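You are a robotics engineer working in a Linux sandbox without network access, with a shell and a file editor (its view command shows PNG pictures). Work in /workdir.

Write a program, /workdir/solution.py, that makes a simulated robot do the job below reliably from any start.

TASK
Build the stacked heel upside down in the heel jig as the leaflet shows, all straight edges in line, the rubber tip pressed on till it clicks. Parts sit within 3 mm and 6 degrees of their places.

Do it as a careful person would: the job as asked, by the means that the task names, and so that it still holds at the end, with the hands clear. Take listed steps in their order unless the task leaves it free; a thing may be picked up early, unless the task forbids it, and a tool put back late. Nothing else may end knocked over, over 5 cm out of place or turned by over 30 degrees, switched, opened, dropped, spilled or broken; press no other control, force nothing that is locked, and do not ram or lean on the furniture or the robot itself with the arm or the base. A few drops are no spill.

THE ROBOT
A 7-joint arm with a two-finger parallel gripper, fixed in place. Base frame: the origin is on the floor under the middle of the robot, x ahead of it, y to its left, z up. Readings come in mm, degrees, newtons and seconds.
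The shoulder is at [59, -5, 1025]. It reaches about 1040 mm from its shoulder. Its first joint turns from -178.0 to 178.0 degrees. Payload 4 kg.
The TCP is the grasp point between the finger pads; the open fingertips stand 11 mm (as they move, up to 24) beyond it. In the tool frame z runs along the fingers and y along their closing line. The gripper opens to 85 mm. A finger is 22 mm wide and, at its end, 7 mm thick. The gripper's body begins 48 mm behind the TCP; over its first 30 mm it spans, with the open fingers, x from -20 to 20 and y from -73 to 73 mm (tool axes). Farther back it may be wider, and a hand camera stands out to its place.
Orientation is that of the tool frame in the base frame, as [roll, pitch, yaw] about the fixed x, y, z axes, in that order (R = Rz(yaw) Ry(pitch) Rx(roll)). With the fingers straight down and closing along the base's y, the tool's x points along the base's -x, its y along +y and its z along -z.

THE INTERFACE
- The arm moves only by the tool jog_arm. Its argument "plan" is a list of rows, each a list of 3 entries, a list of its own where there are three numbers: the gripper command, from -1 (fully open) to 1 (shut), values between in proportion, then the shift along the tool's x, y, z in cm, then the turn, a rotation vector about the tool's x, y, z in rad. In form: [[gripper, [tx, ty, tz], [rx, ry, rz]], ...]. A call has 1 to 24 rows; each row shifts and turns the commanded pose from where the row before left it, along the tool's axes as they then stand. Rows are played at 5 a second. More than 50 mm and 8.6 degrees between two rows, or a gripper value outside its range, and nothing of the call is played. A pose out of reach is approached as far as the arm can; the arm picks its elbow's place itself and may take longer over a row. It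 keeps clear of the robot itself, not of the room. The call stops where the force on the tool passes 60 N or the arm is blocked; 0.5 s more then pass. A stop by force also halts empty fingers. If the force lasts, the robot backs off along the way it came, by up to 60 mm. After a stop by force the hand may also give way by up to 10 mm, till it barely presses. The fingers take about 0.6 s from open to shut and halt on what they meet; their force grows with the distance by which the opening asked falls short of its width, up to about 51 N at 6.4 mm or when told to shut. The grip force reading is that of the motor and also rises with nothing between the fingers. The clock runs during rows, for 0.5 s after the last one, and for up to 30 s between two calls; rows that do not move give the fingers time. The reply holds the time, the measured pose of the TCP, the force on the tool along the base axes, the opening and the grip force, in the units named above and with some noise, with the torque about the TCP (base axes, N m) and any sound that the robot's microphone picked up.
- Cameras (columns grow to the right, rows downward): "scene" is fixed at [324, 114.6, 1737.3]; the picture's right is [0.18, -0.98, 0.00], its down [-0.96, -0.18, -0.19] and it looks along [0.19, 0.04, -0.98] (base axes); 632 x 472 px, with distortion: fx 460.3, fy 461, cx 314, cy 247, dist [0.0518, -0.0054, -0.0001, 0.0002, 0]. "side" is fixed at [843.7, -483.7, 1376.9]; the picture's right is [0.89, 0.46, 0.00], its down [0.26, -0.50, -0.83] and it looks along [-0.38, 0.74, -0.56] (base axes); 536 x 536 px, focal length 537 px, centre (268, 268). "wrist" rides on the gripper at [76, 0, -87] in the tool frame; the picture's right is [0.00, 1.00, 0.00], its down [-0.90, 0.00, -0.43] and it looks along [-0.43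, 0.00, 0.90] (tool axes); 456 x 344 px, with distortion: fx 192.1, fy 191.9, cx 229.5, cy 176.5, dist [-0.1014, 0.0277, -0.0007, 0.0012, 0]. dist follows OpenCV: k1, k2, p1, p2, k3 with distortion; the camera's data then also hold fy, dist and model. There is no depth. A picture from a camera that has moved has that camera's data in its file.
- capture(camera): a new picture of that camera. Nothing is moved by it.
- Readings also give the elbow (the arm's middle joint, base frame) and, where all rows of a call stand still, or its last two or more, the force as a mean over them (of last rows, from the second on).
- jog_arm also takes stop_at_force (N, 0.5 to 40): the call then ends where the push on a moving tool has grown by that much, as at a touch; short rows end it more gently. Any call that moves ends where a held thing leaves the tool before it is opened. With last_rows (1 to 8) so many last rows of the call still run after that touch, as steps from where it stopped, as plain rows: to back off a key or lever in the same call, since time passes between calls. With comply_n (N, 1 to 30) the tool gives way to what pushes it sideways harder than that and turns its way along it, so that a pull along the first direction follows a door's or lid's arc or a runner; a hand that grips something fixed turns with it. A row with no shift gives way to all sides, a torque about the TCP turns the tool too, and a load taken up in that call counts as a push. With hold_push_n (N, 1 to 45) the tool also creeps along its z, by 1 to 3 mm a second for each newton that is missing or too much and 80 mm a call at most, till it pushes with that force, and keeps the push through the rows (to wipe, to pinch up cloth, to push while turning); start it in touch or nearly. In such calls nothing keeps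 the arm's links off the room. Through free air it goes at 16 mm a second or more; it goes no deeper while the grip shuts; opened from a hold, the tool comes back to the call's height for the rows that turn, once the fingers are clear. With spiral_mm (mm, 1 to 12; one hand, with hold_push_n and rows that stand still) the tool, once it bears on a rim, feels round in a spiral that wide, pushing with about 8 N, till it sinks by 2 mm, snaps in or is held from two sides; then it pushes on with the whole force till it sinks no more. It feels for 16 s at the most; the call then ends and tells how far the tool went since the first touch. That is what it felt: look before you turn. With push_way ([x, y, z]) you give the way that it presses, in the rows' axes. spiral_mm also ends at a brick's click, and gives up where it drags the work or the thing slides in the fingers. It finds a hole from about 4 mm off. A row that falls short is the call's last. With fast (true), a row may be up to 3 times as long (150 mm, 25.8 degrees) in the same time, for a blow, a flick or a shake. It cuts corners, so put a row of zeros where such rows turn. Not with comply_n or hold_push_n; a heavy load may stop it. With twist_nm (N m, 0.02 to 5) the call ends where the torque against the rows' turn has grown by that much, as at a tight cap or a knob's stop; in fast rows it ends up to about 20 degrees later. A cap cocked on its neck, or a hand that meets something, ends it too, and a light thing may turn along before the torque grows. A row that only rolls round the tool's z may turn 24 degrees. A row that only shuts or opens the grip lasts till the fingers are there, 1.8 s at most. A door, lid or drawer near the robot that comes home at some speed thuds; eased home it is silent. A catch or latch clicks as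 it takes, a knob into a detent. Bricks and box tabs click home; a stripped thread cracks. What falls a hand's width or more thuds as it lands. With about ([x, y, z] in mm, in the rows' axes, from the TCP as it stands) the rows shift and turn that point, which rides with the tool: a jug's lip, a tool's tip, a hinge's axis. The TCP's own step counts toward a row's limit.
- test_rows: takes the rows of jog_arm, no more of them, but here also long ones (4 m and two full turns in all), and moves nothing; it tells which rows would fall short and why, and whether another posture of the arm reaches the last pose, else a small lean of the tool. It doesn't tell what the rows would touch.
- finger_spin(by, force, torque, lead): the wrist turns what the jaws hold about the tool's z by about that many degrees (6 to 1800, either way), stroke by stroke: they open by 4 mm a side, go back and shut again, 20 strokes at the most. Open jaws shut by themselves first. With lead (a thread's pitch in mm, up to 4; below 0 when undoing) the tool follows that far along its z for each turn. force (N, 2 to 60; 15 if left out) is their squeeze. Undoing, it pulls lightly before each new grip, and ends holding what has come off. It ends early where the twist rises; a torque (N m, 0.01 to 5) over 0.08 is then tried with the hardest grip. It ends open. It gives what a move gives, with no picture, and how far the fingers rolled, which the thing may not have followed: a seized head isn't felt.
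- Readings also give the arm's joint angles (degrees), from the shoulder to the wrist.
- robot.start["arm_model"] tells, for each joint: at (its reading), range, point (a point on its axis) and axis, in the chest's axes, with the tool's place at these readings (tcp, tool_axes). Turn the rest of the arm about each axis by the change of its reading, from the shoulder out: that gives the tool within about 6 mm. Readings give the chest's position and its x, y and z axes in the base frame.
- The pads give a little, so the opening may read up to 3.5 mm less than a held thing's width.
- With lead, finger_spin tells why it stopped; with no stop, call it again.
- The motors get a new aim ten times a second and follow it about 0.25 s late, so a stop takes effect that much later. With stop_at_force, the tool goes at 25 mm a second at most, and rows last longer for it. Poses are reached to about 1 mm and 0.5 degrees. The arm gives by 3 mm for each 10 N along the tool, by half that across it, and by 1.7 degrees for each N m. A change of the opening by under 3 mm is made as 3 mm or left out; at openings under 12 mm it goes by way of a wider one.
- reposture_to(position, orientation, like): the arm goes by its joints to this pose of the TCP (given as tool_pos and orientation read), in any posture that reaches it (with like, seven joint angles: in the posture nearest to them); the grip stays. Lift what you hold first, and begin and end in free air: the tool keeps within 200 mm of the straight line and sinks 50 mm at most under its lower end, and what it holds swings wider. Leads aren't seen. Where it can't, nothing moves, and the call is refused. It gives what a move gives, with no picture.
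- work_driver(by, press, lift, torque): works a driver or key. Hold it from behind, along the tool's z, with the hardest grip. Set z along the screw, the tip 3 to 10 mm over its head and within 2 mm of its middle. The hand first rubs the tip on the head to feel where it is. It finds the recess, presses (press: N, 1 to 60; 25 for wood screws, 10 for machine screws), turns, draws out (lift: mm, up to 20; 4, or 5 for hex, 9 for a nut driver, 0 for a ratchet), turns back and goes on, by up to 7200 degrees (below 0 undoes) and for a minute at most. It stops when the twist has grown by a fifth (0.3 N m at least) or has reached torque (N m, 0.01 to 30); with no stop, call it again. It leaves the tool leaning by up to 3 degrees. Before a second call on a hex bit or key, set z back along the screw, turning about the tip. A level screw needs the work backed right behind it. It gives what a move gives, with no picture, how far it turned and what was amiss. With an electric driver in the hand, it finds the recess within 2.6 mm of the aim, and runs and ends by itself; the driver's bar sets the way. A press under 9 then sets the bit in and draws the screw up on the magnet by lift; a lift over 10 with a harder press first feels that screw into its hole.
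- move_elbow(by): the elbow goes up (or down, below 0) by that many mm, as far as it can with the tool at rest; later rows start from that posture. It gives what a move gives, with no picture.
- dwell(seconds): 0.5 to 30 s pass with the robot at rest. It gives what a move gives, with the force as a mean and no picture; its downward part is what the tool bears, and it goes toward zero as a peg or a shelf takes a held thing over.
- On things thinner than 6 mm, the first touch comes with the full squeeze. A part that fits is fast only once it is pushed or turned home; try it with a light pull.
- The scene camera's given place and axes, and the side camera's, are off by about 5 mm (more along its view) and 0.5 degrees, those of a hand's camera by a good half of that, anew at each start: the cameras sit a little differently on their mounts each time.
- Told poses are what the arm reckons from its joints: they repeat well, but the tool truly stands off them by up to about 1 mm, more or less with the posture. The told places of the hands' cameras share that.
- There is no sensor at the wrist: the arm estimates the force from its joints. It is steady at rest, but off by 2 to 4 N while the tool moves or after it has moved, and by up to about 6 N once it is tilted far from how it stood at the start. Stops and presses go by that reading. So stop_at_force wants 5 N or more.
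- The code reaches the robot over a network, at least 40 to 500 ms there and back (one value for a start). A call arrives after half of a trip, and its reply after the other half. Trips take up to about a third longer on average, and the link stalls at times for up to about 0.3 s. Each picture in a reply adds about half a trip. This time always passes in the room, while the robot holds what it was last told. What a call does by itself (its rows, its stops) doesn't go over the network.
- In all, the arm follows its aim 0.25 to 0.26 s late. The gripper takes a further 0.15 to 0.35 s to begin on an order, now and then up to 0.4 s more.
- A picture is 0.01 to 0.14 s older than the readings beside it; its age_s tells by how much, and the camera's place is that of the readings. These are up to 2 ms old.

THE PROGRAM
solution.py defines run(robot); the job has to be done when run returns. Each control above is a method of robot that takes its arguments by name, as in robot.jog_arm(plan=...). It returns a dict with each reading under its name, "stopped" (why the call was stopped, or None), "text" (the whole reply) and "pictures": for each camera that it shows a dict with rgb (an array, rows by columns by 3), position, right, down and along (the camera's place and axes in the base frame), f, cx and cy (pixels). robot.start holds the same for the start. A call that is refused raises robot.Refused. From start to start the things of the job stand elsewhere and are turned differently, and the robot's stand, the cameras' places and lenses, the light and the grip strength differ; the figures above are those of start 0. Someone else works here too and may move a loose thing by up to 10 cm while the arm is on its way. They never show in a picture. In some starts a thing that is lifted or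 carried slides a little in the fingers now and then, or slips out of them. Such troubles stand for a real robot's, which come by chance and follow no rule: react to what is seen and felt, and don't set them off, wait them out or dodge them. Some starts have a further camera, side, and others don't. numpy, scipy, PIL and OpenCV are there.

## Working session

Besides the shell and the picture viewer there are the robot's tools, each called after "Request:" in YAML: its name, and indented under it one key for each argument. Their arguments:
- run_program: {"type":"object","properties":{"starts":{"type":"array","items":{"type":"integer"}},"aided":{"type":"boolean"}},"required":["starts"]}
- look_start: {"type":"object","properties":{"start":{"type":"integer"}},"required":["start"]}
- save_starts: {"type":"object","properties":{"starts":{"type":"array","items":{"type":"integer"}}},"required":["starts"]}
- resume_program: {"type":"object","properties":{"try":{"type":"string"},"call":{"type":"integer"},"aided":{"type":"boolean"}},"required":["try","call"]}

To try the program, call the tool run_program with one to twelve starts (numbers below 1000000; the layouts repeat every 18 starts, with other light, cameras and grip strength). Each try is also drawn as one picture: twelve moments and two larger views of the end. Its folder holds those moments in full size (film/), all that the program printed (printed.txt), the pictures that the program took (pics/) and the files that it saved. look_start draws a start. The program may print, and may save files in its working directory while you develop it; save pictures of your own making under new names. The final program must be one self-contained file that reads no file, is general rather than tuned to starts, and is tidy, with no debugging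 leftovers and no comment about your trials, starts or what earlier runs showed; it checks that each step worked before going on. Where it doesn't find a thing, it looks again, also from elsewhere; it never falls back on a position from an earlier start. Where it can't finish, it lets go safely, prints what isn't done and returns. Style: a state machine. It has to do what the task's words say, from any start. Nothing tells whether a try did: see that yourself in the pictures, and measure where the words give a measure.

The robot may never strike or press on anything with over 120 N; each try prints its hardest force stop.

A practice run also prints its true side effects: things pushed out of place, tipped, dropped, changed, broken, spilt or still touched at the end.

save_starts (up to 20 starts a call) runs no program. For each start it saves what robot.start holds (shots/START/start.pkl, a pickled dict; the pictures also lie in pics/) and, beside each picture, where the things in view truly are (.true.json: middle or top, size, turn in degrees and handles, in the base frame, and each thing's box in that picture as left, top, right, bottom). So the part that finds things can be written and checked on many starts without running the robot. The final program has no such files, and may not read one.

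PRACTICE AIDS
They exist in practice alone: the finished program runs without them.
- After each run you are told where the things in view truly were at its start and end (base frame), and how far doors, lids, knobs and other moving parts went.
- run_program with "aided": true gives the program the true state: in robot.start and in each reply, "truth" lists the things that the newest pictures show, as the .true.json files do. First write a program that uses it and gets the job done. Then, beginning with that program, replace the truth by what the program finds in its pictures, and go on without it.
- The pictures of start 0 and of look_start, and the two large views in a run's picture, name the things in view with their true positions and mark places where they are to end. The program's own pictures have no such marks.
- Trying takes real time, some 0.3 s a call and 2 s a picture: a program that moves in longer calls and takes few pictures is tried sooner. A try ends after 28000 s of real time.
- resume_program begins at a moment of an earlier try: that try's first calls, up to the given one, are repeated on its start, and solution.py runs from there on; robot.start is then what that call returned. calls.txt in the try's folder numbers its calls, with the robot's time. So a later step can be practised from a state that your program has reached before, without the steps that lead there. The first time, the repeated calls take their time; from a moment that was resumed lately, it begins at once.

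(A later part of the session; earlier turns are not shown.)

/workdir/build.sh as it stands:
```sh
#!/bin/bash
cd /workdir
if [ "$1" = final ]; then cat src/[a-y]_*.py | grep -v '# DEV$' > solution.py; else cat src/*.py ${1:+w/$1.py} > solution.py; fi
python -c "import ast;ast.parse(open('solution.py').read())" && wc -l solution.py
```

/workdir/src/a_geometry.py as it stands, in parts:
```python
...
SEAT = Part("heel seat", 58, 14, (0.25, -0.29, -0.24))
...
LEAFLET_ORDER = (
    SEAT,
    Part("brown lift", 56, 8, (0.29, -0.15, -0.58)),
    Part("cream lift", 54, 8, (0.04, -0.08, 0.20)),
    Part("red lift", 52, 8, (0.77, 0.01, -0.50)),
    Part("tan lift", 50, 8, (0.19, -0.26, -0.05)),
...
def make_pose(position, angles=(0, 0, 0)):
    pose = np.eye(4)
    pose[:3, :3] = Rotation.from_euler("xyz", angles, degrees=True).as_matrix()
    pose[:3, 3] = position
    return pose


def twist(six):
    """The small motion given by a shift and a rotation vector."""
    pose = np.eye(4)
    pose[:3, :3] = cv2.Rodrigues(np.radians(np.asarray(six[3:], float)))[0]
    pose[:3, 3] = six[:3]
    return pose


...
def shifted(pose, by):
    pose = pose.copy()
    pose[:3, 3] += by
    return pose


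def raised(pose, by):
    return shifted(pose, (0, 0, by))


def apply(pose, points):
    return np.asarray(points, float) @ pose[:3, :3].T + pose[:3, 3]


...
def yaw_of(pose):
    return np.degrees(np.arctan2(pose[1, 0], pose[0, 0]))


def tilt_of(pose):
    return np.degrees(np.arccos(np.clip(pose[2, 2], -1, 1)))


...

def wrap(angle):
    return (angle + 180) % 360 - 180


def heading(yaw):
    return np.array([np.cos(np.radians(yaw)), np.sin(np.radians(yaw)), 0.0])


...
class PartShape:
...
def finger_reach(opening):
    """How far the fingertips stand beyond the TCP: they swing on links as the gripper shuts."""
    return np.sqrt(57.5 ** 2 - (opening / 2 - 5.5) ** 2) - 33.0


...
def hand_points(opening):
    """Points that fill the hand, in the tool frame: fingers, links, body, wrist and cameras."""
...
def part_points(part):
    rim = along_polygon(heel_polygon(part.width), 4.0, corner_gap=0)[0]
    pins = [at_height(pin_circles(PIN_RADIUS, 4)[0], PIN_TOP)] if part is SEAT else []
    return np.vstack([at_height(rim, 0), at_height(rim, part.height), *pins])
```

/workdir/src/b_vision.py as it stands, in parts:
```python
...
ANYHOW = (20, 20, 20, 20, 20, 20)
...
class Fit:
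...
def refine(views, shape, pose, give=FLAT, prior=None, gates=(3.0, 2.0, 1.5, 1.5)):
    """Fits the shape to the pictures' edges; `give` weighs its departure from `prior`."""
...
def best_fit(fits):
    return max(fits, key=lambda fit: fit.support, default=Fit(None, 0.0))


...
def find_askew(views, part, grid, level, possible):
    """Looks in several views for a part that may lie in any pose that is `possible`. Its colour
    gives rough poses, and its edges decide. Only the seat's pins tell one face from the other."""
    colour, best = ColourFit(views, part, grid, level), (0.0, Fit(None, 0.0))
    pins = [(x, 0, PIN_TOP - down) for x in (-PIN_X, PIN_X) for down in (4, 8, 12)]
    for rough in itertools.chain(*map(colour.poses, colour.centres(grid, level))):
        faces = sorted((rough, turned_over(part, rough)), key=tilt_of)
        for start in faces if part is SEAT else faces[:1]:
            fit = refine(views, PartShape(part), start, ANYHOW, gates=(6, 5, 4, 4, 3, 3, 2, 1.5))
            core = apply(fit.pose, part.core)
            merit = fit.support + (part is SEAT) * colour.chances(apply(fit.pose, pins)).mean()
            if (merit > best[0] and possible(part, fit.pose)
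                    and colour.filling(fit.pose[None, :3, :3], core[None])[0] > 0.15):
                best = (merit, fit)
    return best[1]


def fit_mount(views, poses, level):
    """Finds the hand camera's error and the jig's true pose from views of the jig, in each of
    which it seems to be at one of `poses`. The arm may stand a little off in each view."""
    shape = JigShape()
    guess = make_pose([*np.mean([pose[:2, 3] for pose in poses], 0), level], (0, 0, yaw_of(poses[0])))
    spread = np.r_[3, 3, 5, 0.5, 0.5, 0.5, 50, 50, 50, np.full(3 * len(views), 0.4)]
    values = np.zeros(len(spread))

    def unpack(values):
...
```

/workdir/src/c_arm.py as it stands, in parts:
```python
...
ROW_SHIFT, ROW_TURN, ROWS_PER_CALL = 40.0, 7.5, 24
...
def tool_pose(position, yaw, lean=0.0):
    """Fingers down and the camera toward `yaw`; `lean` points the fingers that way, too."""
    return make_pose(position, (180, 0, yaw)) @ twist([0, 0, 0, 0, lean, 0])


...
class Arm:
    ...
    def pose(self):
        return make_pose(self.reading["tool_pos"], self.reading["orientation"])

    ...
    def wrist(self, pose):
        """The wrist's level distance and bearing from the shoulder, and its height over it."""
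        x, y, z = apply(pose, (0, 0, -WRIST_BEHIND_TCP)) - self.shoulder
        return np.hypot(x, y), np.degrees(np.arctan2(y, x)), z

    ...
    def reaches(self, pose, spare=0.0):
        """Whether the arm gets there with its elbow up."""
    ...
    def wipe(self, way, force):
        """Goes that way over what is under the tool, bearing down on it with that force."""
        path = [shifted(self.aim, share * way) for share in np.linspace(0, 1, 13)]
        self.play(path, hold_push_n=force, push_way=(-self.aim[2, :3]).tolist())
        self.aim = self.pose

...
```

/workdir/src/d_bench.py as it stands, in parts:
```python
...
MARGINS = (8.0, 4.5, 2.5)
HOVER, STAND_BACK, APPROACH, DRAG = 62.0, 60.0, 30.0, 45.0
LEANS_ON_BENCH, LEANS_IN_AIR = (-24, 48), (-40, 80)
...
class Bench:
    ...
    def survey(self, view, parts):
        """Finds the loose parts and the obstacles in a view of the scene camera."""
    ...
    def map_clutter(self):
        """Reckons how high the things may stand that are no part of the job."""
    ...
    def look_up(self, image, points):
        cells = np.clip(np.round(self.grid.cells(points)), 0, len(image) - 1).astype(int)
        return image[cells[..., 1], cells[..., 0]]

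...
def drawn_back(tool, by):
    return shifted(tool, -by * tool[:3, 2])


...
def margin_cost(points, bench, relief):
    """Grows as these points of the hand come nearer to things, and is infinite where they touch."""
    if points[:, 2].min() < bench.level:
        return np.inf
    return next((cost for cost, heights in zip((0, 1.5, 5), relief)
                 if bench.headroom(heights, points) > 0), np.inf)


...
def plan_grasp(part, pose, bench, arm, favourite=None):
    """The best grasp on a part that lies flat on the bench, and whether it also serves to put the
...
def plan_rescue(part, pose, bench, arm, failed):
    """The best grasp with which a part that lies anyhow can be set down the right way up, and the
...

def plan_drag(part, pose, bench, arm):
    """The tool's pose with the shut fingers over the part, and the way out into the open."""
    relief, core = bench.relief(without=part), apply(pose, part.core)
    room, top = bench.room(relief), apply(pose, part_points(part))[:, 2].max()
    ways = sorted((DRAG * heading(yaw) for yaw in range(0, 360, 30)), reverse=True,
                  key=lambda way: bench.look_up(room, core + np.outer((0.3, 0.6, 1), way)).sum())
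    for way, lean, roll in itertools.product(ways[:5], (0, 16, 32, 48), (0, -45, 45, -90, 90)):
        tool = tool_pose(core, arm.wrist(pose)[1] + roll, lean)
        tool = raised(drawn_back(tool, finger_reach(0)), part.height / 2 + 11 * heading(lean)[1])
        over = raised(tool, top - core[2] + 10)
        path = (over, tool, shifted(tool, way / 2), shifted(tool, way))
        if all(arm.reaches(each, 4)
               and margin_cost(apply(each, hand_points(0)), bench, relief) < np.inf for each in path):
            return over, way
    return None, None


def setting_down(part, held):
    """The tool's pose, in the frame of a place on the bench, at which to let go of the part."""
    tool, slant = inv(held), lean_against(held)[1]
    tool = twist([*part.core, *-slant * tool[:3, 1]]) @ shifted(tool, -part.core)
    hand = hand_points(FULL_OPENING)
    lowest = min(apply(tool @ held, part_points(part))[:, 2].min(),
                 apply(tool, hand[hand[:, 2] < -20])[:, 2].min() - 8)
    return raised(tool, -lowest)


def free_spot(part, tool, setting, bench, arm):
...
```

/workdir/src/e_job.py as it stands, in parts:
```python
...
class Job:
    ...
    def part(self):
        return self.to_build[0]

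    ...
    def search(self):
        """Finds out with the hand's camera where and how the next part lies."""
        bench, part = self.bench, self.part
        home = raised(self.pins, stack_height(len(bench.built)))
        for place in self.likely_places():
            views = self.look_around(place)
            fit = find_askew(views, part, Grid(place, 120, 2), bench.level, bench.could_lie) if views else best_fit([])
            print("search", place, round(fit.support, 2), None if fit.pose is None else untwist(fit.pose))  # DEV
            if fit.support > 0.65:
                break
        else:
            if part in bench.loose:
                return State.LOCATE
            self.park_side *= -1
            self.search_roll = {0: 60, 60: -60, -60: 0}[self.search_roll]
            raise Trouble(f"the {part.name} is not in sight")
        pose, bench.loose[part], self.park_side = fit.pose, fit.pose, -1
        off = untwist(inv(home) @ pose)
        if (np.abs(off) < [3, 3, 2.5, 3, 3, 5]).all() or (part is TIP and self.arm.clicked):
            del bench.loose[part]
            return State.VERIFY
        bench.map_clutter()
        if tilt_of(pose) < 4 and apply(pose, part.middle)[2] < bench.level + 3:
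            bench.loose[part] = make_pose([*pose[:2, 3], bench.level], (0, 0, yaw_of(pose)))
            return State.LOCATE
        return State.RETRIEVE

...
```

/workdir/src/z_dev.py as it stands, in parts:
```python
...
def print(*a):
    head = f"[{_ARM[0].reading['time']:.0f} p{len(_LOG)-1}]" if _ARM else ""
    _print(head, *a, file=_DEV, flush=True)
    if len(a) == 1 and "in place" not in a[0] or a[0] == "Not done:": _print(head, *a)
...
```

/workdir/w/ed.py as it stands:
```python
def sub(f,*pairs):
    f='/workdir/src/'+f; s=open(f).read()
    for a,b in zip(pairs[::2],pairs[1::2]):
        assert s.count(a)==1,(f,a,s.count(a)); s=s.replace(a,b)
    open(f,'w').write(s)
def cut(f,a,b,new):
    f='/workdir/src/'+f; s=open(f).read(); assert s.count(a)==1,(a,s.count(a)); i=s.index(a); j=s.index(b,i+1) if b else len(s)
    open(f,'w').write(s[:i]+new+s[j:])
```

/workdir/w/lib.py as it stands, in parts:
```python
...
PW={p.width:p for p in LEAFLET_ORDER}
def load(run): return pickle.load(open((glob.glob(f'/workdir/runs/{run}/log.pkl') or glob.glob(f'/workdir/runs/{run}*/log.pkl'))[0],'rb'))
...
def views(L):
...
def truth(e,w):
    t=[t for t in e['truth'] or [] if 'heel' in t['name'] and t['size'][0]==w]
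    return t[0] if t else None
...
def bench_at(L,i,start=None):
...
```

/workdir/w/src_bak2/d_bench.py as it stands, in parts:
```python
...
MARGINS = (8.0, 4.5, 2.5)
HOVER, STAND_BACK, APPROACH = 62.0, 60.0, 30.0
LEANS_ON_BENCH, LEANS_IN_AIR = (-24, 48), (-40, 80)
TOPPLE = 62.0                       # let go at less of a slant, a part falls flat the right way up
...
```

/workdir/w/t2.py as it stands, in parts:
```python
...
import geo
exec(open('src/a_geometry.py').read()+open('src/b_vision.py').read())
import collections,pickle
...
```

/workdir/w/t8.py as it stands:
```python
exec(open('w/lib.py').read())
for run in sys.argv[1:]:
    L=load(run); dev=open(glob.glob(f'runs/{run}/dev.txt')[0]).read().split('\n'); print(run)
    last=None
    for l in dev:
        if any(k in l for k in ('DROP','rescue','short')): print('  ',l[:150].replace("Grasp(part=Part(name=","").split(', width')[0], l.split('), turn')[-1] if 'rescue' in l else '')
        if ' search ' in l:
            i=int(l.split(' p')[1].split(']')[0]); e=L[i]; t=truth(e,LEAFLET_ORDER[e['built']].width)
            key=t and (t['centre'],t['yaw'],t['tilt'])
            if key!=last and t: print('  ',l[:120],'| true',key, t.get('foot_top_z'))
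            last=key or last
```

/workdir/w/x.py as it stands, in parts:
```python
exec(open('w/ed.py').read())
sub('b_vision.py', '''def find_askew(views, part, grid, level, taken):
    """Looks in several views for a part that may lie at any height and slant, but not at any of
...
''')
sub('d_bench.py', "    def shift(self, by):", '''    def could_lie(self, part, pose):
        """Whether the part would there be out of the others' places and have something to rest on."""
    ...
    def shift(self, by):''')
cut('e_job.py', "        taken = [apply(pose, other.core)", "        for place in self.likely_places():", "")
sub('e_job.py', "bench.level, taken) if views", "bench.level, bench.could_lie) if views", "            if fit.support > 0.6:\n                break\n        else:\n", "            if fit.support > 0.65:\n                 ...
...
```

View /workdir/w/a.png

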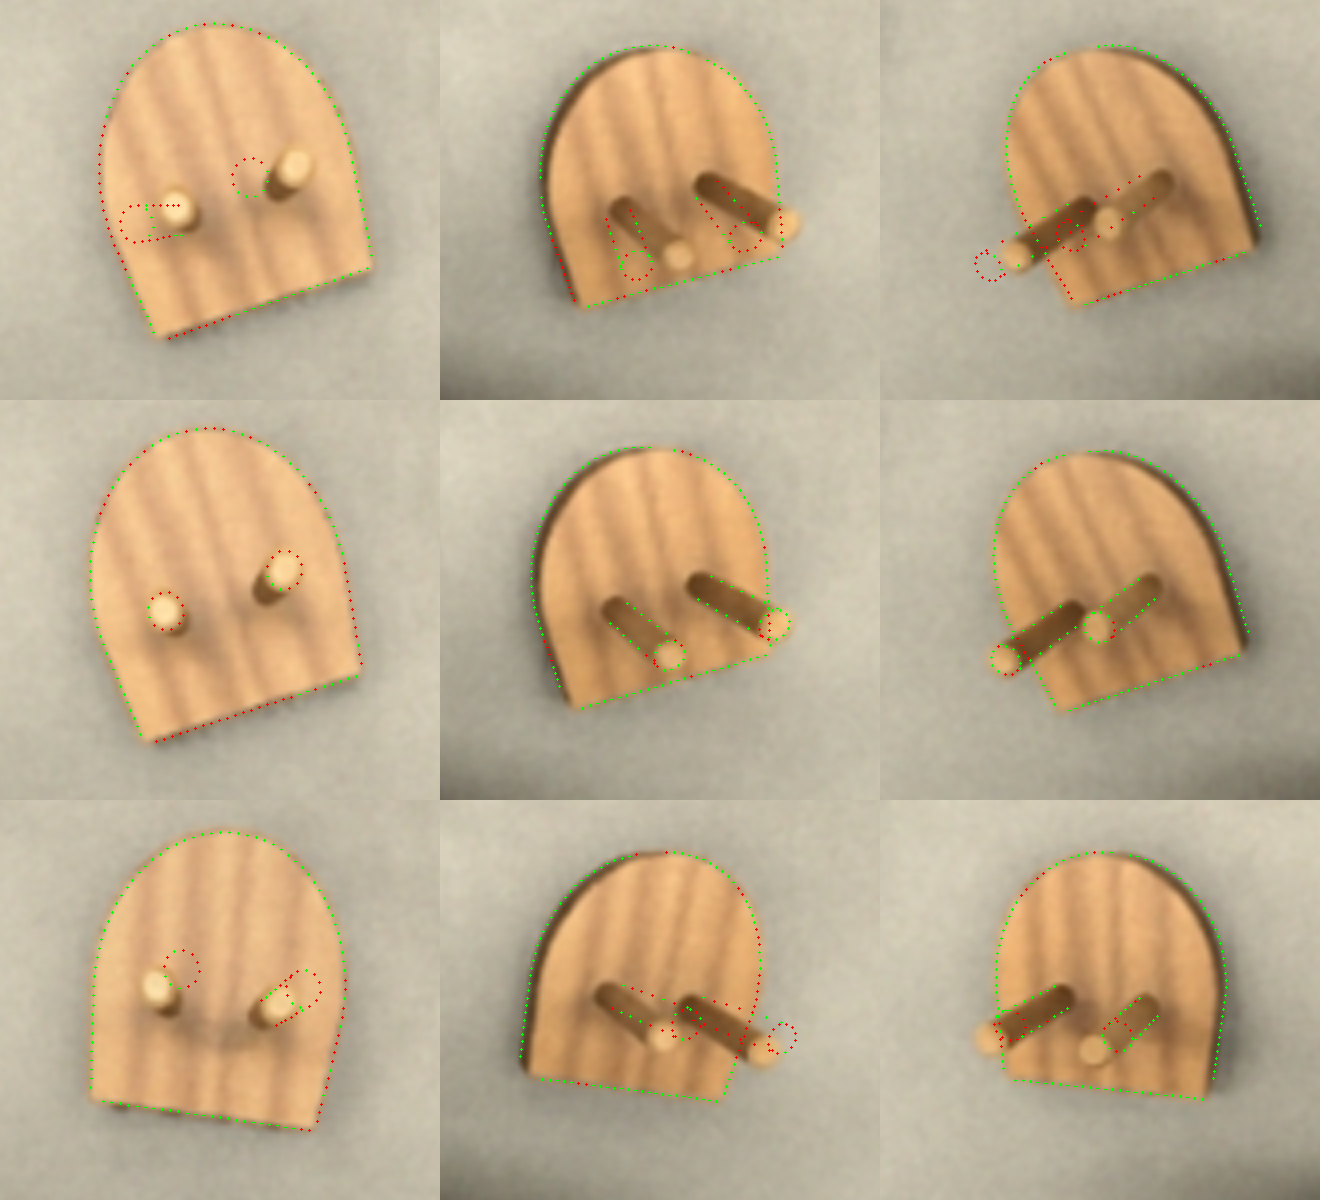

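```bash
cd /workdir && cat > w/e1.py <<'EOF'
exec(open('w/ed.py').read())
sub('b_vision.py','''                best = (merit, fit)
    return best[1]
''','''                best = (merit, fit)
    return best[1] if best[1].pose is None else settle(views, part, best[1], level)


def settle(views, part, fit, level):
    """Shakes a fit whose edges may have caught on the wrong lines, and lays it flat if it can."""
    shape, gates = PartShape(part), (4, 3, 2, 1.5)
    shaken = [fit.pose @ twist([0, 0, 0, *7 * heading(way)]) for way in range(0, 360, 60)]
    fit = best_fit([fit, *(refine(views, shape, each, ANYHOW, gates=gates) for each in shaken)])
    flat = refine(views, shape, laid_flat(fit.pose, level), gates=gates)
    return flat if tilt_of(fit.pose) < 15 and flat.support > fit.support - 0.05 else fit
''')
sub('a_geometry.py','''def wrap(angle):''','''def laid_flat(pose, level):
    return make_pose([*pose[:2, 3], level], (0, 0, yaw_of(pose)))


def wrap(angle):''')
sub('e_job.py','''bench.loose[part] = make_pose([*pose[:2, 3], bench.level], (0, 0, yaw_of(pose)))''','''bench.loose[part] = laid_flat(pose, bench.level)''')
EOF
python w/e1.py; cat > w/t17.py <<'EOF'
exec(open('w/lib.py').read())
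# settle() applied to the logged search fits, against the truth
for run in sys.argv[1:]:
    L=load(run); V=views(L); out=[]; seen=set()
    for l in open(f'runs/{run}/dev.txt'):
        if ' search ' in l and 'None' not in l:
            i=int(l.split(' p')[1].split(']')[0]); e=L[i]; part=LEAFLET_ORDER[e['built']]; t=truth(e,part.width)
            sup=float(l.split(']')[2].split()[0]); pose=twist(np.array(l.split('[')[-1].split(']')[0].split(),float))
            if not t or sup<.55 or any(L[k]['tag']!='look_around' for k in (i-2,i-1,i)): continue
            key=(part.width,t['tilt'],round(t['centre'][2]))
            if sum(k[0]==key for k in seen)>2: continue
            seen.add((key,i))
            f=settle([V(k) for k in (i-2,i-1,i)],part,Fit(pose,sup),e['level']); tt=min(t['tilt'],180-t['tilt']) if part is not SEAT else t['tilt']
            c=apply(f.pose,part.middle+[0,0,29 if part is SEAT else part.height/2])
            flag='!!' if abs(tilt_of(f.pose)-tt)>3.5 or np.abs(c-t['centre']).max()>3.5 else ''
            if flag or tt or part is SEAT: out.append(f"{flag}{part.width}:{sup:.2f}>{f.support:.2f} t{tilt_of(pose):.0f}>{tilt_of(f.pose):.0f}/{tt}"+(f" {(c-t['centre']).round()}" if flag else ''))
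    print(run,' | '.join(out),flush=True)
EOF
python w/t17.py $(cd runs; ls -d 025_* 021_*) 2>&1 | cut -c1-900
```

```text
021_start1 58:0.61>0.86 t4>7/7 | 58:0.83>0.83 t8>8/7 | 54:0.95>0.95 t11>11/11
021_start10 58:0.86>0.86 t0>0/0 | 58:0.79>0.78 t0>0/0 | 56:0.83>0.83 t11>11/12 | 56:0.83>0.83 t12>12/12 | 56:0.86>0.87 t11>11/12
021_start13 58:0.71>0.74 t5>0/0 | 56:0.98>0.98 t22>22/21 | 50:0.88>0.88 t11>11/12 | 46:0.95>0.95 t38>38/35
021_start15 58:0.79>0.79 t1>1/0 | 54:0.94>0.94 t24>24/24 | 48:0.95>0.95 t7>7/6 | 46:0.94>0.94 t40>40/37
021_start16 58:0.75>0.85 t5>1/0 | 56:0.93>0.94 t10>10/11 | 54:0.90>0.90 t9>9/8 | 52:0.93>0.93 t25>25/24 | 50:0.85>0.85 t89>89/90 | 46:0.99>0.99 t90>90/90 | 46:0.97>0.97 t90>90/90 | 46:0.95>0.95 t90>90/90
021_start17 58:0.87>0.87 t0>0/0
025_start1 58:0.71>0.69 t0>0/0 | 58:0.89>0.89 t7>7/7 | 58:0.73>0.78 t5>0/0 | 58:0.69>0.75 t6>0/0 | 52:0.95>0.95 t26>26/25 | 50:0.92>0.92 t41>41/40 | 48:0.88>0.88 t8>8/8 | 46:0.94>0.94 t89>89/90 | 46:0.98>0.98 t90>90/90
025_start10 58:0.79>0.79 t17>17/17 | 58:0.60>0.65 t5>0/0 | 58:0.91>0.90 t0>0/0 | 56:0.92>0.92 t21>21/20 | 52:0.96>0.96 t22>22/20 | 48:0.94>0.94 t21>21/20 | 46:0.84>0.84 t13>13/12
025_start16 58:0.83>0.83 t7>7/7 | 58:0.81>0.82 t0>0/0 | 56:0.94>0.94 t11>10/10 | 54:0.92>0.92 t11>11/10 | 52:0.95>0.95 t24>24/23 | 50:0.87>0.87 t9>9/7 | 46:0.88>0.88 t89>89/90
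025_start2 58:0.81>0.81 t22>22/22 | 58:0.75>0.87 t4>0/0 | 52:0.95>0.95 t21>21/20 | 50:0.88>0.89 t11>9/10 | 46:0.96>0.96 t90>90/90
025_start4 58:0.68>0.75 t11>10/10 | 58:0.73>0.73 t8>8/9 | 58:0.72>0.70 t0>0/0 | !!50:0.89>0.90 t2>5/0 [ 0. -1. -1.]
025_start6 58:0.93>0.93 t108>108/108 | 58:0.74>0.78 t4>0/0 | 56:0.92>0.92 t18>18/18 | 54:0.94>0.94 t24>24/24 | 52:0.98>0.98 t23>23/22 | 50:0.86>0.86 t18>18/17 | 48:0.95>0.95 t10>10/10
```

```bash
cd /workdir && f() { sed 's/Grasp(part=Part(name=//; s/width=.*), turn/turn/; s/np.float64//g; s/stopped in row.*//' | cut -c1-170; }; echo S6; grep -A16 "DROP brown" runs/025_start6/dev.txt | f; python w/t8.py 025_start6 | grep -A8 "DROP brown" | grep true | cut -c1-200; echo S10; sed -n '/DROP cream/,/cream lift is in/p' runs/025_start10/dev.txt | grep -E "search|rescue|drag|:" | f; echo S1; grep -A8 "DROP rubber" runs/025_start1/dev.txt | f;  python w/t8.py 025_start1 | grep -A8 "DROP rubber" | grep true | cut -c1-200; grep -c miss runs/025*/dev.txt
```

```text
S6
[245 p27] DROP brown lift 40 355
[248 p27] PLACE: dropped brown lift on purpose.
[276 p31] search [547.45 252.4  822.16] 0.92 [ 570.08  300.02  748.97  -20.7    -3.84 -104.49]
[276 p31] rescue 'brown lift', turn=180, lean=16, play=15, clear=2.4, ahead=-7) ((16.0), (0.0)) 46
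[287 p31] short 1.0
[293 p31] RETRIEVE: the fingers did not get hold of the brown lift.
[319 p35] search [584.77 303.09 739.33] 0.89 [ 585.57  304.03  740.14    1.37   -0.88 -109.01]
[330 p35] drag [ 0. 45.  0.] 7.8 164
[333 p35] dragged 7.7 [-1.3, -4.6, 8.5] None
[335 p35] miss 5.380621238286031
[360 p39] search [587.38 346.97 739.33] 0.93 [ 587.91  348.43  740.83    2.41   -0.29 -108.62]
[370 p39] drag [-22.5  -38.97   0.  ] 7.9 164
[373 p39] dragged 7.6 [2.8, 4.4, 6.3] None
[376 p39] miss 7.1646768225535515
[401 p43] search [568.7  312.81 739.33] 0.9 [ 569.53  313.79  740.78    2.71   -0.08 -109.5 ]
[401 p43] rescue 'brown lift', turn=0, lean=-16, play=8, clear=4.4, ahead=0) ((-16.0), (0.0)) -135
[415 p43] short 0.7
   [276 p31] search [547.45 252.4  822.16] 0.92 [ 570.08  300.02  748.97  -20.7    -3.84 -104.49] | true ([575.0, 300.0, 752.0], -104.0, 18) [737.0, 768.0]
   [319 p35] search [584.77 303.09 739.33] 0.89 [ 585.57  304.03  740.14    1.37   -0.88 -109.01] | true ([590.0, 303.0, 744.0], -109.0, 0) [740.0, 748.0]
   [360 p39] search [587.38 346.97 739.33] 0.93 [ 587.91  348.43  740.83    2.41   -0.29 -108.62] | true ([592.0, 347.0, 744.0], -109.0, 0) [740.0, 748.0]
   [401 p43] search [568.7  312.81 739.33] 0.9 [ 569.53  313.79  740.78    2.71   -0.08 -109.5 ] | true ([574.0, 312.0, 744.0], -109.0, 0) [740.0, 748.0]
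S10
[370 p48] PLACE: dropped cream lift on purpose.
[394 p52] search [617.86 441.25 739.66] 0.92 [617.51 440.69 739.13  -0.78   0.05  47.48]
[421 p55] set [436.4, 468.4, 761.9] [39.1, 53.9, -20.4, 81.5, 23.2, 40.3, -6.1] 
S1
[2447 p227] DROP rubber tip 40 279
[2450 p227] PLACE: dropped rubber tip on purpose.
[2473 p231] search [623.38 253.38 826.01] 0.94 [702.27 122.62 764.47  36.59 -82.74  28.19]
[2473 p231] rescue 'rubber tip', turn=315, lean=88, play=15, clear=5.5, ahead=0) ((-92.0), (-62.0)) 12
[2482 p231] short 0.5
[2488 p231] RETRIEVE: the fingers did not get hold of the rubber tip.
[2511 p235] search [702.27 122.62 764.47] 0.98 [696.46 115.42 762.02 -30.44  86.72  33.75]
[2511 p235] rescue 'rubber tip', turn=180, lean=88, play=15, clear=0.8, ahead=0) ((-92.00000000000001), (-62.0)) -148
[2527 p235] short 0.5
   [2473 p231] search [623.38 253.38 826.01] 0.94 [702.27 122.62 764.47  36.59 -82.74  28.19] | true ([698.0, 120.0, 763.0], 133.0, 90) [739.0, 787.0]
   [2511 p235] search [702.27 122.62 764.47] 0.98 [696.46 115.42 762.02 -30.44  86.72  33.75] | true ([700.0, 119.0, 763.0], 131.0, 90) [739.0, 787.0]
   [2559 p239] search [601.77 107.38 739.56] 0.99 [600.9  107.88 739.8    1.18  -0.41  82.08] | true ([601.0, 108.0, 745.0], 82.0, 0) [740.0, 750.0]
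runs/025_start1/dev.txt:0
runs/025_start10/dev.txt:0
runs/025_start16/dev.txt:0
runs/025_start2/dev.txt:0
runs/025_start4/dev.txt:0
runs/025_start6/dev.txt:2
```

```bash
cd /workdir && cat > w/e1.py <<'EOF'
exec(open('w/ed.py').read())
cut('d_bench.py','def plan_drag(','def setting_down(','''def plan_drag(part, pose, bench, arm):
    """The tool's pose with the shut fingers over the part, and the way out into the open."""
    relief, core = bench.relief(without=part), apply(pose, part.core)
    room, top = bench.room(relief), apply(pose, part_points(part))[:, 2].max()

    def steps(way):
        return np.linspace(way * 0, way, round(np.linalg.norm(way) / 15) + 1)

    def cost(way):
        rubbing = np.maximum(part.width / 2 - bench.look_up(room, core + steps(way)[1:]), 0)
        grasp, _ = plan_grasp(part, laid_flat(shifted(pose, way), bench.level), bench, arm)
        return rubbing.sum() / 3 + 10 * (grasp is None) + np.linalg.norm(way) / 30

    ways = sorted((length * heading(yaw) for length in DRAGS for yaw in range(0, 360, 30)), key=cost)
    for way, lean, roll in itertools.product(ways[:8], (0, 16, 32, 48), (0, -45, 45, -90, 90)):
        tool = tool_pose(core, arm.wrist(pose)[1] + roll, lean)
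        tool = raised(tool, part.height / 2 + 11 * np.sin(np.radians(lean)))
        tool = drawn_back(tool, finger_reach(0))
        over = raised(tool, top - core[2] + 10)
        path = [over, *(shifted(tool, step) for step in steps(way))]
        points = np.vstack([apply(each, hand_points(0)) for each in path])
        if all(arm.reaches(each, 4) for each in path) and margin_cost(points, bench, relief) < np.inf:
            return over, way
    return None, None


''')
sub('d_bench.py','HOVER, STAND_BACK, APPROACH, DRAG = 62.0, 60.0, 30.0, 45.0','HOVER, STAND_BACK, APPROACH = 62.0, 60.0, 30.0\nDRAGS = (45.0, 90.0, 135.0)')
sub('c_arm.py','np.linspace(0, 1, 13)]','np.linspace(0, 1, ROWS_PER_CALL)]')
EOF
python w/e1.py; cat > w/t14.py <<'EOF'
exec(open('w/lib.py').read())
for run,i,st in (('021_start10',35,10),('021_start16',99,16),('025_start6',35,6),('025_start6',39,6)):
    L=load(run); V=views(L); b,arm=bench_at(L,i,st); part=LEAFLET_ORDER[L[i]['built']]
    pose=b.loose.get(part)
    if pose is None: pose=make_pose({35:[585.57,304.03,739.3],39:[587.9,348.4,739.3]}[i],(0,0,-109))
    if st==10: b.loose={PW[w]:q for w,q in L[15]['loose'].items() if w<58}
    b.survey(b.scene,LEAFLET_ORDER[L[i]['built']:]); b.loose[part]=pose; b.map_clutter()
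    t=time.time(); o,w=plan_drag(part,pose,b,arm); print(run,time.time()-t,plan_rescue(part,pose,b,arm,[])[0], o is not None and (180-tilt_of(o),w, plan_grasp(part,laid_flat(shifted(pose,w),b.level),b,arm)))
EOF
python w/t14.py | sed 's/part=Part([^)]*))//g'; ./build.sh drop
```

```text
021_start10 1.1263079643249512 Grasp(, turn=270, lean=16, play=15, clear=2.4, ahead=-7) (np.float64(0.0), array([ 22.5 , -38.97,   0.  ]), (Grasp(, turn=45, lean=0, play=12, clear=0.8, ahead=0.0), np.True_))
021_start16 1.2640788555145264 None (np.float64(32.0), array([-38.97,  22.5 ,   0.  ]), (Grasp(, turn=0, lean=8, play=12, clear=0.8, ahead=0.0), False))
025_start6 1.3976314067840576 None (np.float64(16.0), array([-22.5 ,  38.97,   0.  ]), (Grasp(, turn=90, lean=40, play=6, clear=0.8, ahead=0.0), False))
025_start6 1.3480405807495117 None (np.float64(16.0), array([-22.5 , -38.97,   0.  ]), (None, False))
1915 solution.py
```

Request:
run_program:
  starts: [1,6,7,8,9,11]
  aided: true

```text
start 1: the program ran to its end; ended at 1504 s after 1037 calls; force stops 0; side effects: none; picture: runs/026_start1/film.png
truly, at the start (base frame, mm): heel seat middle [797.0, 255.0, 769.0], turned 125.0 degrees; heel lift middle [725.0, 174.0, 744.0], turned 85.0 degrees; heel lift middle [509.0, 303.0, 744.0], turned 141.0 degrees; heel lift middle [629.0, 418.0, 744.0], turned 88.0 degrees; heel lift middle [455.0, 371.0, 744.0], turned -84.0 degrees; heel lift middle [505.0, 193.0, 744.0], turned 82.0 degrees; rubber heel tip middle [642.0, 103.0, 745.0], turned -173.0 degrees
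truly, at the end (base frame, mm): heel seat middle [620.0, 295.0, 781.0], turned -45.0 degrees; heel lift middle [620.0, 295.0, 770.0], turned -45.0 degrees; heel lift middle [619.0, 294.0, 778.0], turned 135.0 degrees; heel lift middle [618.0, 294.0, 786.0], turned -45.0 degrees; heel lift middle [618.0, 293.0, 794.0], turned -45.0 degrees; heel lift middle [617.0, 292.0, 802.0], turned 135.0 degrees; rubber heel tip middle [616.0, 291.0, 812.0], turned -45.0 degrees
[119 p13] PLACE: dropped heel seat on purpose.
[260 p29] PICK: the brown lift is no longer between the fingers.
[345 p39] PLACE: dropped brown lift on purpose.
[502 p56] PLACE: dropped cream lift on purpose.
[760 p94] VERIFY: the cream lift is not on the stack.
[846 p116] DRAG: there is no room to get at the cream lift.
[1024 p136] PLACE: dropped red lift on purpose.
[1122 p149] PLACE: dropped tan lift on purpose.
[1276 p167] PLACE: dropped blue lift on purpose.
[1377 p180] PLACE: dropped rubber tip on purpose.
[1496 p195] The rubber tip is pressed on.
[1504 p195] The heel is built.

start 6: the program ran to its end; ended at 1611 s after 1011 calls; force stops 0; side effects: none; picture: runs/026_start6/film.png
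truly, at the start (base frame, mm): heel seat middle [426.0, 173.0, 769.0], turned 125.0 degrees; heel lift middle [744.0, 149.0, 744.0], turned -172.0 degrees; heel lift middle [527.0, 361.0, 744.0], turned -160.0 degrees; heel lift middle [585.0, 133.0, 744.0], turned -29.0 degrees; heel lift middle [288.0, 396.0, 744.0], turned 168.0 degrees; heel lift middle [413.0, 416.0, 744.0], turned 6.0 degrees; rubber heel tip middle [619.0, 272.0, 745.0], turned 134.0 degrees; letter t type middle [205.0, 446.0, 752.0], turned -35.0 degrees; letter s type middle [247.0, 488.0, 752.0], turned -40.0 degrees; letter r type middle [290.0, 530.0, 752.0], turned 131.0 degrees; letter a type middle [163.0, 488.0, 752.0], turned 135.0 degrees; letter u type middle [205.0, 530.0, 752.0], turned -130.0 degrees; leaflet middle [674.0, 444.0, 873.0], turned -45.0 degrees; letter e type middle [247.0, 573.0, 752.0], turned 45.0 degrees
truly, at the end (base frame, mm): heel seat middle [513.0, 260.0, 781.0], turned -45.0 degrees; heel lift middle [512.0, 260.0, 770.0], turned -45.0 degrees; heel lift middle [512.0, 259.0, 778.0], turned 133.0 degrees; heel lift middle [511.0, 258.0, 786.0], turned -45.0 degrees; heel lift middle [511.0, 258.0, 794.0], turned 135.0 degrees; heel lift middle [510.0, 257.0, 802.0], turned -46.0 degrees; rubber heel tip middle [509.0, 256.0, 812.0], turned -45.0 degrees
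[88 p10] PLACE: dropped heel seat on purpose.
[146 p14] SHIFT: the part slipped out of the fingers.
[277 p39] PLACE: the part no longer lies in the fingers as it was gripped.
[282 p39] SHIFT: the part slipped out of the fingers.
[384 p51] PLACE: the part slipped out of the fingers.
[482 p62] PICK: the part slipped out of the fingers.
[590 p77] LOCATE: the brown lift does not stay put.
[649 p84] PLACE: dropped brown lift on purpose.
[696 p88] RETRIEVE: the part slipped out of the fingers.
[858 p105] PLACE: dropped cream lift on purpose.
[1011 p122] PLACE: dropped red lift on purpose.
[1163 p139] PLACE: dropped tan lift on purpose.
[1208 p143] RETRIEVE: the fingers did not get hold of the tan lift.
[1360 p160] PLACE: dropped blue lift on purpose.
[1507 p177] PLACE: dropped rubber tip on purpose.
[1603 p189] The rubber tip is pressed on.
[1610 p189] The heel is built.

start 7: the program ran to its end; ended at 1110 s after 704 calls; force stops 0; side effects: none; picture: runs/026_start7/film.png
truly, at the start (base frame, mm): heel seat middle [586.0, 308.0, 769.0], turned -4.0 degrees; heel lift middle [460.0, 292.0, 744.0], turned -52.0 degrees; heel lift middle [445.0, 154.0, 744.0], turned -42.0 degrees; heel lift middle [723.0, 9.0, 744.0], turned -30.0 degrees; heel lift middle [426.0, 457.0, 744.0], turned 126.0 degrees; heel lift middle [595.0, -27.0, 744.0], turned 160.0 degrees; rubber heel tip middle [621.0, 91.0, 745.0], turned -15.0 degrees
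truly, at the end (base frame, mm): heel seat middle [550.0, 224.0, 781.0], turned -45.0 degrees; heel lift middle [550.0, 223.0, 770.0], turned 135.0 degrees; heel lift middle [549.0, 223.0, 778.0], turned 135.0 degrees; heel lift middle [548.0, 222.0, 786.0], turned -45.0 degrees; heel lift middle [547.0, 221.0, 794.0], turned -45.0 degrees; heel lift middle [547.0, 221.0, 802.0], turned 136.0 degrees; rubber heel tip middle [546.0, 220.0, 812.0], turned -45.0 degrees
[91 p10] PLACE: dropped heel seat on purpose.
[240 p27] PLACE: dropped brown lift on purpose.
[288 p33] PICK: the brown lift is no longer between the fingers.
[391 p46] PLACE: dropped cream lift on purpose.
[498 p59] PLACE: dropped red lift on purpose.
[607 p73] PLACE: the part slipped out of the fingers.
[713 p86] PLACE: dropped blue lift on purpose.
[896 p109] PLACE: dropped rubber tip on purpose.
[998 p120] PLACE: the part slipped out of the fingers.
[1103 p132] The rubber tip is pressed on.
[1110 p132] The heel is built.

start 8: the program ran to its end; ended at 924 s after 654 calls; force stops 0; side effects: none; picture: runs/026_start8/film.png
truly, at the start (base frame, mm): heel seat middle [411.0, 305.0, 769.0], turned 8.0 degrees; heel lift middle [627.0, 343.0, 744.0], turned -149.0 degrees; heel lift middle [463.0, 496.0, 744.0], turned -134.0 degrees; heel lift middle [715.0, 215.0, 744.0], turned 118.0 degrees; heel lift middle [348.0, 239.0, 744.0], turned -41.0 degrees; heel lift middle [552.0, 91.0, 744.0], turned -126.0 degrees; rubber heel tip middle [676.0, 35.0, 745.0], turned -139.0 degrees
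truly, at the end (base frame, mm): heel seat middle [585.0, 260.0, 781.0], turned -45.0 degrees; heel lift middle [584.0, 260.0, 770.0], turned 135.0 degrees; heel lift middle [584.0, 259.0, 778.0], turned -45.0 degrees; heel lift middle [582.0, 257.0, 786.0], turned -45.0 degrees; heel lift middle [582.0, 257.0, 794.0], turned 135.0 degrees; heel lift middle [581.0, 256.0, 802.0], turned -44.0 degrees; rubber heel tip middle [581.0, 255.0, 812.0], turned -45.0 degrees
[80 p10] PLACE: dropped heel seat on purpose.
[219 p27] PLACE: dropped brown lift on purpose.
[316 p40] PLACE: dropped cream lift on purpose.
[442 p57] PLACE: the part slipped out of the fingers.
[547 p71] PLACE: dropped tan lift on purpose.
[651 p87] PLACE: dropped blue lift on purpose.
[793 p105] PLACE: dropped rubber tip on purpose.
[917 p121] The rubber tip is pressed on.
[924 p121] The heel is built.

start 9: the program ran to its end; ended at 1272 s after 763 calls; force stops 0; side effects: none; picture: runs/026_start9/film.png
truly, at the start (base frame, mm): heel seat middle [155.0, 442.0, 769.0], turned -145.0 degrees; heel lift middle [174.0, 326.0, 744.0], turned 85.0 degrees; heel lift middle [472.0, 415.0, 744.0], turned -41.0 degrees; heel lift middle [293.0, 131.0, 744.0], turned -129.0 degrees; heel lift middle [410.0, 140.0, 744.0], turned -115.0 degrees; heel lift middle [681.0, 148.0, 744.0], turned 7.0 degrees; rubber heel tip middle [526.0, 231.0, 745.0], turned -26.0 degrees
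truly, at the end (base frame, mm): heel seat middle [408.0, 295.0, 781.0], turned -45.0 degrees; heel lift middle [407.0, 295.0, 770.0], turned -47.0 degrees; heel lift middle [407.0, 294.0, 778.0], turned -45.0 degrees; heel lift middle [406.0, 293.0, 786.0], turned -45.0 degrees; heel lift middle [405.0, 292.0, 794.0], turned 135.0 degrees; heel lift middle [405.0, 292.0, 802.0], turned -45.0 degrees; rubber heel tip middle [404.0, 291.0, 812.0], turned -45.0 degrees
[93 p10] PLACE: dropped heel seat on purpose.
[254 p27] PLACE: dropped brown lift on purpose.
[439 p47] PLACE: dropped cream lift on purpose.
[626 p67] PLACE: dropped red lift on purpose.
[784 p84] PLACE: dropped tan lift on purpose.
[937 p101] PLACE: dropped blue lift on purpose.
[1047 p114] PLACE: dropped rubber tip on purpose.
[1128 p123] The rubber tip lies with its holes up and is turned over.
[1264 p135] The rubber tip is pressed on.
[1272 p135] The heel is built.

start 11: the program ran to its end; ended at 1112 s after 685 calls; force stops 0; side effects: none; picture: runs/026_start11/film.png
truly, at the start (base frame, mm): heel seat middle [453.0, 496.0, 769.0], turned -35.0 degrees; heel lift middle [560.0, 55.0, 744.0], turned -98.0 degrees; heel lift middle [357.0, 240.0, 744.0], turned 7.0 degrees; heel lift middle [871.0, 10.0, 744.0], turned -59.0 degrees; heel lift middle [678.0, 233.0, 744.0], turned 105.0 degrees; heel lift middle [484.0, 336.0, 744.0], turned -159.0 degrees; rubber heel tip middle [674.0, -100.0, 745.0], turned -145.0 degrees; letter t type middle [240.0, 410.0, 752.0], turned -35.0 degrees; letter a type middle [198.0, 453.0, 752.0], turned 135.0 degrees; letter s type middle [283.0, 453.0, 752.0], turned -40.0 degrees; letter u type middle [240.0, 495.0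, 752.0], turned -130.0 degrees; letter r type middle [325.0, 495.0, 752.0], turned 131.0 degrees; letter e type middle [283.0, 537.0, 752.0], turned 45.0 degrees; thumb nut middle [339.0, 566.0, 747.0], turned -135.0 degrees; type chase middle [115.0, 624.0, 760.0], turned -45.0 degrees
truly, at the end (base frame, mm): heel seat middle [550.0, 224.0, 781.0], turned -45.0 degrees; heel lift middle [549.0, 224.0, 770.0], turned -44.0 degrees; heel lift middle [549.0, 223.0, 778.0], turned -45.0 degrees; heel lift middle [548.0, 222.0, 786.0], turned 135.0 degrees; heel lift middle [546.0, 222.0, 794.0], turned -45.0 degrees; heel lift middle [546.0, 220.0, 802.0], turned -45.0 degrees; rubber heel tip middle [545.0, 220.0, 812.0], turned -45.0 degrees
[94 p10] PLACE: dropped heel seat on purpose.
[252 p27] PLACE: dropped brown lift on purpose.
[406 p44] PLACE: dropped cream lift on purpose.
[546 p60] PLACE: dropped red lift on purpose.
[702 p77] PLACE: dropped tan lift on purpose.
[808 p90] PLACE: dropped blue lift on purpose.
[955 p107] PLACE: dropped rubber tip on purpose.
[1104 p123] The rubber tip is pressed on.
[1112 p123] The heel is built.
```

```bash
cd /workdir && f() { sed 's/Grasp(part=Part(name=//; s/width=.*), turn/turn/; s/np.float64//g; s/stopped in row.*//' | cut -c1-150; }; echo S1; sed -n '/DROP cream/,/cream lift is in/p' runs/026_start1/dev.txt | grep -vE " (line|pre|ground|short) " | f | head -70
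```

```text
S1
[500 p56] DROP cream lift 55 72
[502 p56] PLACE: dropped cream lift on purpose.
[528 p60] search [706.57 366.8  739.44] 0.91 [707.08 366.26 739.44   0.     0.    91.79]
[538 p61] grasp 315 16 12 False
[550 p63] shut 64.9 64.7 [ 0.33  0.29  0.    0.    0.   -0.42] 0.84
[559 p63] set [466.5, 462.8, 761.1] [31.3, 53.9, -24.2, 86.3, 24.5, 29.8, 5.9] 
[577 p65] grasp 0 0 12 True
[590 p67] shut 56.1 56.0 [-0.13 -0.49  0.    0.    0.   -0.05] 0.85
[598 p68] held [-5.52 -0.02  2.1  -0.   -3.14  2.02] 0.75
[598 p68] top [ 2.76  0.1  -0.6 ] 0.56 [ 0.28 -0.22 -1.  ] 2.4 brown lift
[598 p68] pins [-0.61  0.52 -0.33] 0.65 [-0.98  0.27 -0.32]
[602 p69] held [-5.6  -0.39  2.29 -0.   -3.77  0.75] 0.75
[607 p69] entry [0. 0.] True [ 0.1   0.78 55.91  0.02 -0.13 -0.57] [-2.7, -0.5, -1.1]
[610 p70] held [-5.59 -0.33  2.29 -0.   -3.84  0.74] 0.71
[615 p70] entry [0. 0.] True [ 0.61  1.07 55.73 -0.18 -0.1  -0.07] [-0.3, 1.1, -1.3]
[618 p71] held [-6.43  0.13  1.29 -0.   -3.23  0.77] 0.73
[618 p71] top [1.97 0.39 0.48] 0.59 [ 0.31 -0.25 -1.22] 3.3 brown lift
[618 p71] pins [-0.04 -0.31 -0.44] 0.65 [-0.75 -0.06 -0.39]
[621 p72] held [-6.44 -0.11  1.18 -0.   -2.93  0.66] 0.73
[626 p72] entry [0. 0.] False [-0.31  0.72 54.57  0.12  0.11  0.01] [-1.1, 0.2, 5.4]
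[629 p73] held [-5.62 -0.4   2.28 -0.   -3.75  0.64] 0.73
[631 p74] held [-5.46 -0.26  2.44 -0.   -3.88  0.85] 0.74
[636 p74] entry [0. 0.] True [ 0.33  0.44 56.02 -0.07  0.26  0.11] [-2.3, -0.7, 1.8]
[639 p75] held [-6.4   0.05  1.26 -0.   -3.15  0.39] 0.75
[639 p75] top [3.98 0.5  0.24] 0.57 [ 0.34 -0.27 -1.21] 3.5 brown lift
[639 p75] pins [-0.12  1.1  -0.29] 0.59 [-0.71  0.53 -0.34]
[643 p76] held [-5.66 -0.31  2.22 -0.   -3.68  0.88] 0.72
[645 p77] held [-6.8   0.06  0.73 -0.   -2.68  0.77] 0.71
[647 p78] held [-5.69 -0.42  2.14 -0.   -3.59  0.94] 0.74
[652 p78] entry [-0.  -0.9] True [ 0.14 -0.69 55.62  0.03 -0.25  0.04] [-0.3, 1.2, 1.0]
[655 p79] held [-6.11 -0.29  1.57 -0.   -3.19  0.75] 0.7
[660 p79] entry [0.9 0. ] True [ 0.82 -0.12 54.98  0.02  0.15 -0.15] [0.9, -1.9, 2.1]
[663 p80] held [-5.79 -0.49  1.98 -0.   -3.52  0.86] 0.69
[668 p80] entry [0.  0.9] False [ 0.48  1.4  55.35  0.12 -0.28 -0.04] [-1.9, 0.3, 5.1]
[670 p81] held [-5.76 -0.31  2.08 -0.   -3.67  0.74] 0.7
[676 p81] entry [-0.9  0. ] True [ 0.21  0.27 55.47  0.02 -0.33 -0.16] [0.7, -0.3, 0.2]
[679 p82] held [-6.08 -0.05  1.69 -0.   -3.53  0.4 ] 0.73
[679 p82] top [1.6  0.89 0.96] 0.68 [ 0.32 -0.26 -1.25] 3.5 brown lift
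[679 p82] pins [-0.82  0.67 -0.21] 0.59 [-1.04  0.6  -0.27]
[682 p83] held [-5.56 -0.34  2.31 -0.   -3.79  0.94] 0.71
[687 p83] entry [ 0.99 -0.99] True [ 1.69 -0.8  55.7   0.13 -0.25 -0.03] [0.5, -0.2, 1.3]
[690 p84] held [-6.18 -0.33  1.57 -0.   -3.26  0.9 ] 0.7
[695 p84] entry [0.99 0.99] True [ 0.8   1.56 55.5   0.13  0.28 -0.07] [0.3, -0.6, 2.3]
[698 p85] held [-5.89 -0.38  1.86 -0.   -3.47  0.95] 0.72
[703 p85] entry [-0.99  0.99] True [-0.69  1.5  55.25  0.03 -0.23  0.29] [-2.3, -0.3, 1.1]
[706 p86] held [-5.84 -0.22  1.97 -0.   -3.68  0.77] 0.72
[710 p86] entry [-0.99 -0.99] True [-0.45 -0.49 55.67 -0.27  0.27 -0.37] [-1.1, -0.1, 2.9]
[714 p87] held [-6.53  0.09  1.17 -0.   -3.16  0.74] 0.75
[714 p87] top [4.04 0.1  0.65] 0.61 [ 0.33 -0.27 -1.23] 3.5 brown lift
[714 p87] pins [-0.52  0.01 -0.34] 0.65 [-1.06  0.26 -0.32]
[717 p88] held [-5.57 -0.37  2.34 -0.   -3.91  0.79] 0.73
[719 p89] held [-6.12 -0.09  1.65 -0.   -3.47  0.8 ] 0.7
[724 p89] entry [2. 0.] True [ 1.66  0.63 55.09  0.13  0.17  0.17] [-1.5, 0.6, -0.1]
[727 p90] held [-5.53 -0.39  2.39 -0.   -3.97  0.72] 0.75
[732 p90] entry [1.41 1.41] True [ 2.37  1.87 55.71  0.12 -0.13  0.2 ] [-1.2, 0.0, 0.2]
[735 p91] held [-6.18 -0.28  1.56 -0.   -3.24  0.76] 0.7
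[740 p91] entry [0. 2.] True [-0.05  2.22 55.05  0.22 -0.    0.23] [-1.9, -0.3, 2.4]
[743 p92] held [-11.13   1.32   1.55   0.     2.1    0.71] 0.63
[745 p93] held [-10.64   0.79   2.1    0.     1.8    0.98] 0.64
[750 p93] entry [-1.41  1.41] False [-1.46  1.65 52.42 -0.11  0.14  0.16] [-0.9, 1.3, 0.6]
[751 p93] down [-1.4   2.43 49.02 -0.11  0.14  0.16] home 22 [-1.2, 1.2, 0.8]
[753 p93] down [-1.08  2.54 48.41 -0.21  0.04  0.15] home 22 [-1.7, 0.9, 0.5]
[754 p93] down [-1.33  2.36 48.32 -0.11  0.14  0.16] home 22 [-2.0, 0.8, 1.5]
[760 p94] top [-1.41  3.9  -1.54] 0.3 [ 0.1  -0.13 -0.12] 2.0 cream lift
[760 p94] VERIFY: the cream lift is not on the stack.
[768 p95] search [877.86 734.41 739.44] 0.0 None
[784 p98] search [615.11 289.6  739.44] 0.42 [624.43 280.59 808.22 -13.87 -21.04 -42.98]
[795 p101] search [537.44 211.7  739.44] 0.0 None
[806 p104] search [692.77 367.5  739.44] 0.0 None
[817 p107] search [395.8  352.91 739.44] 0.0 None
```

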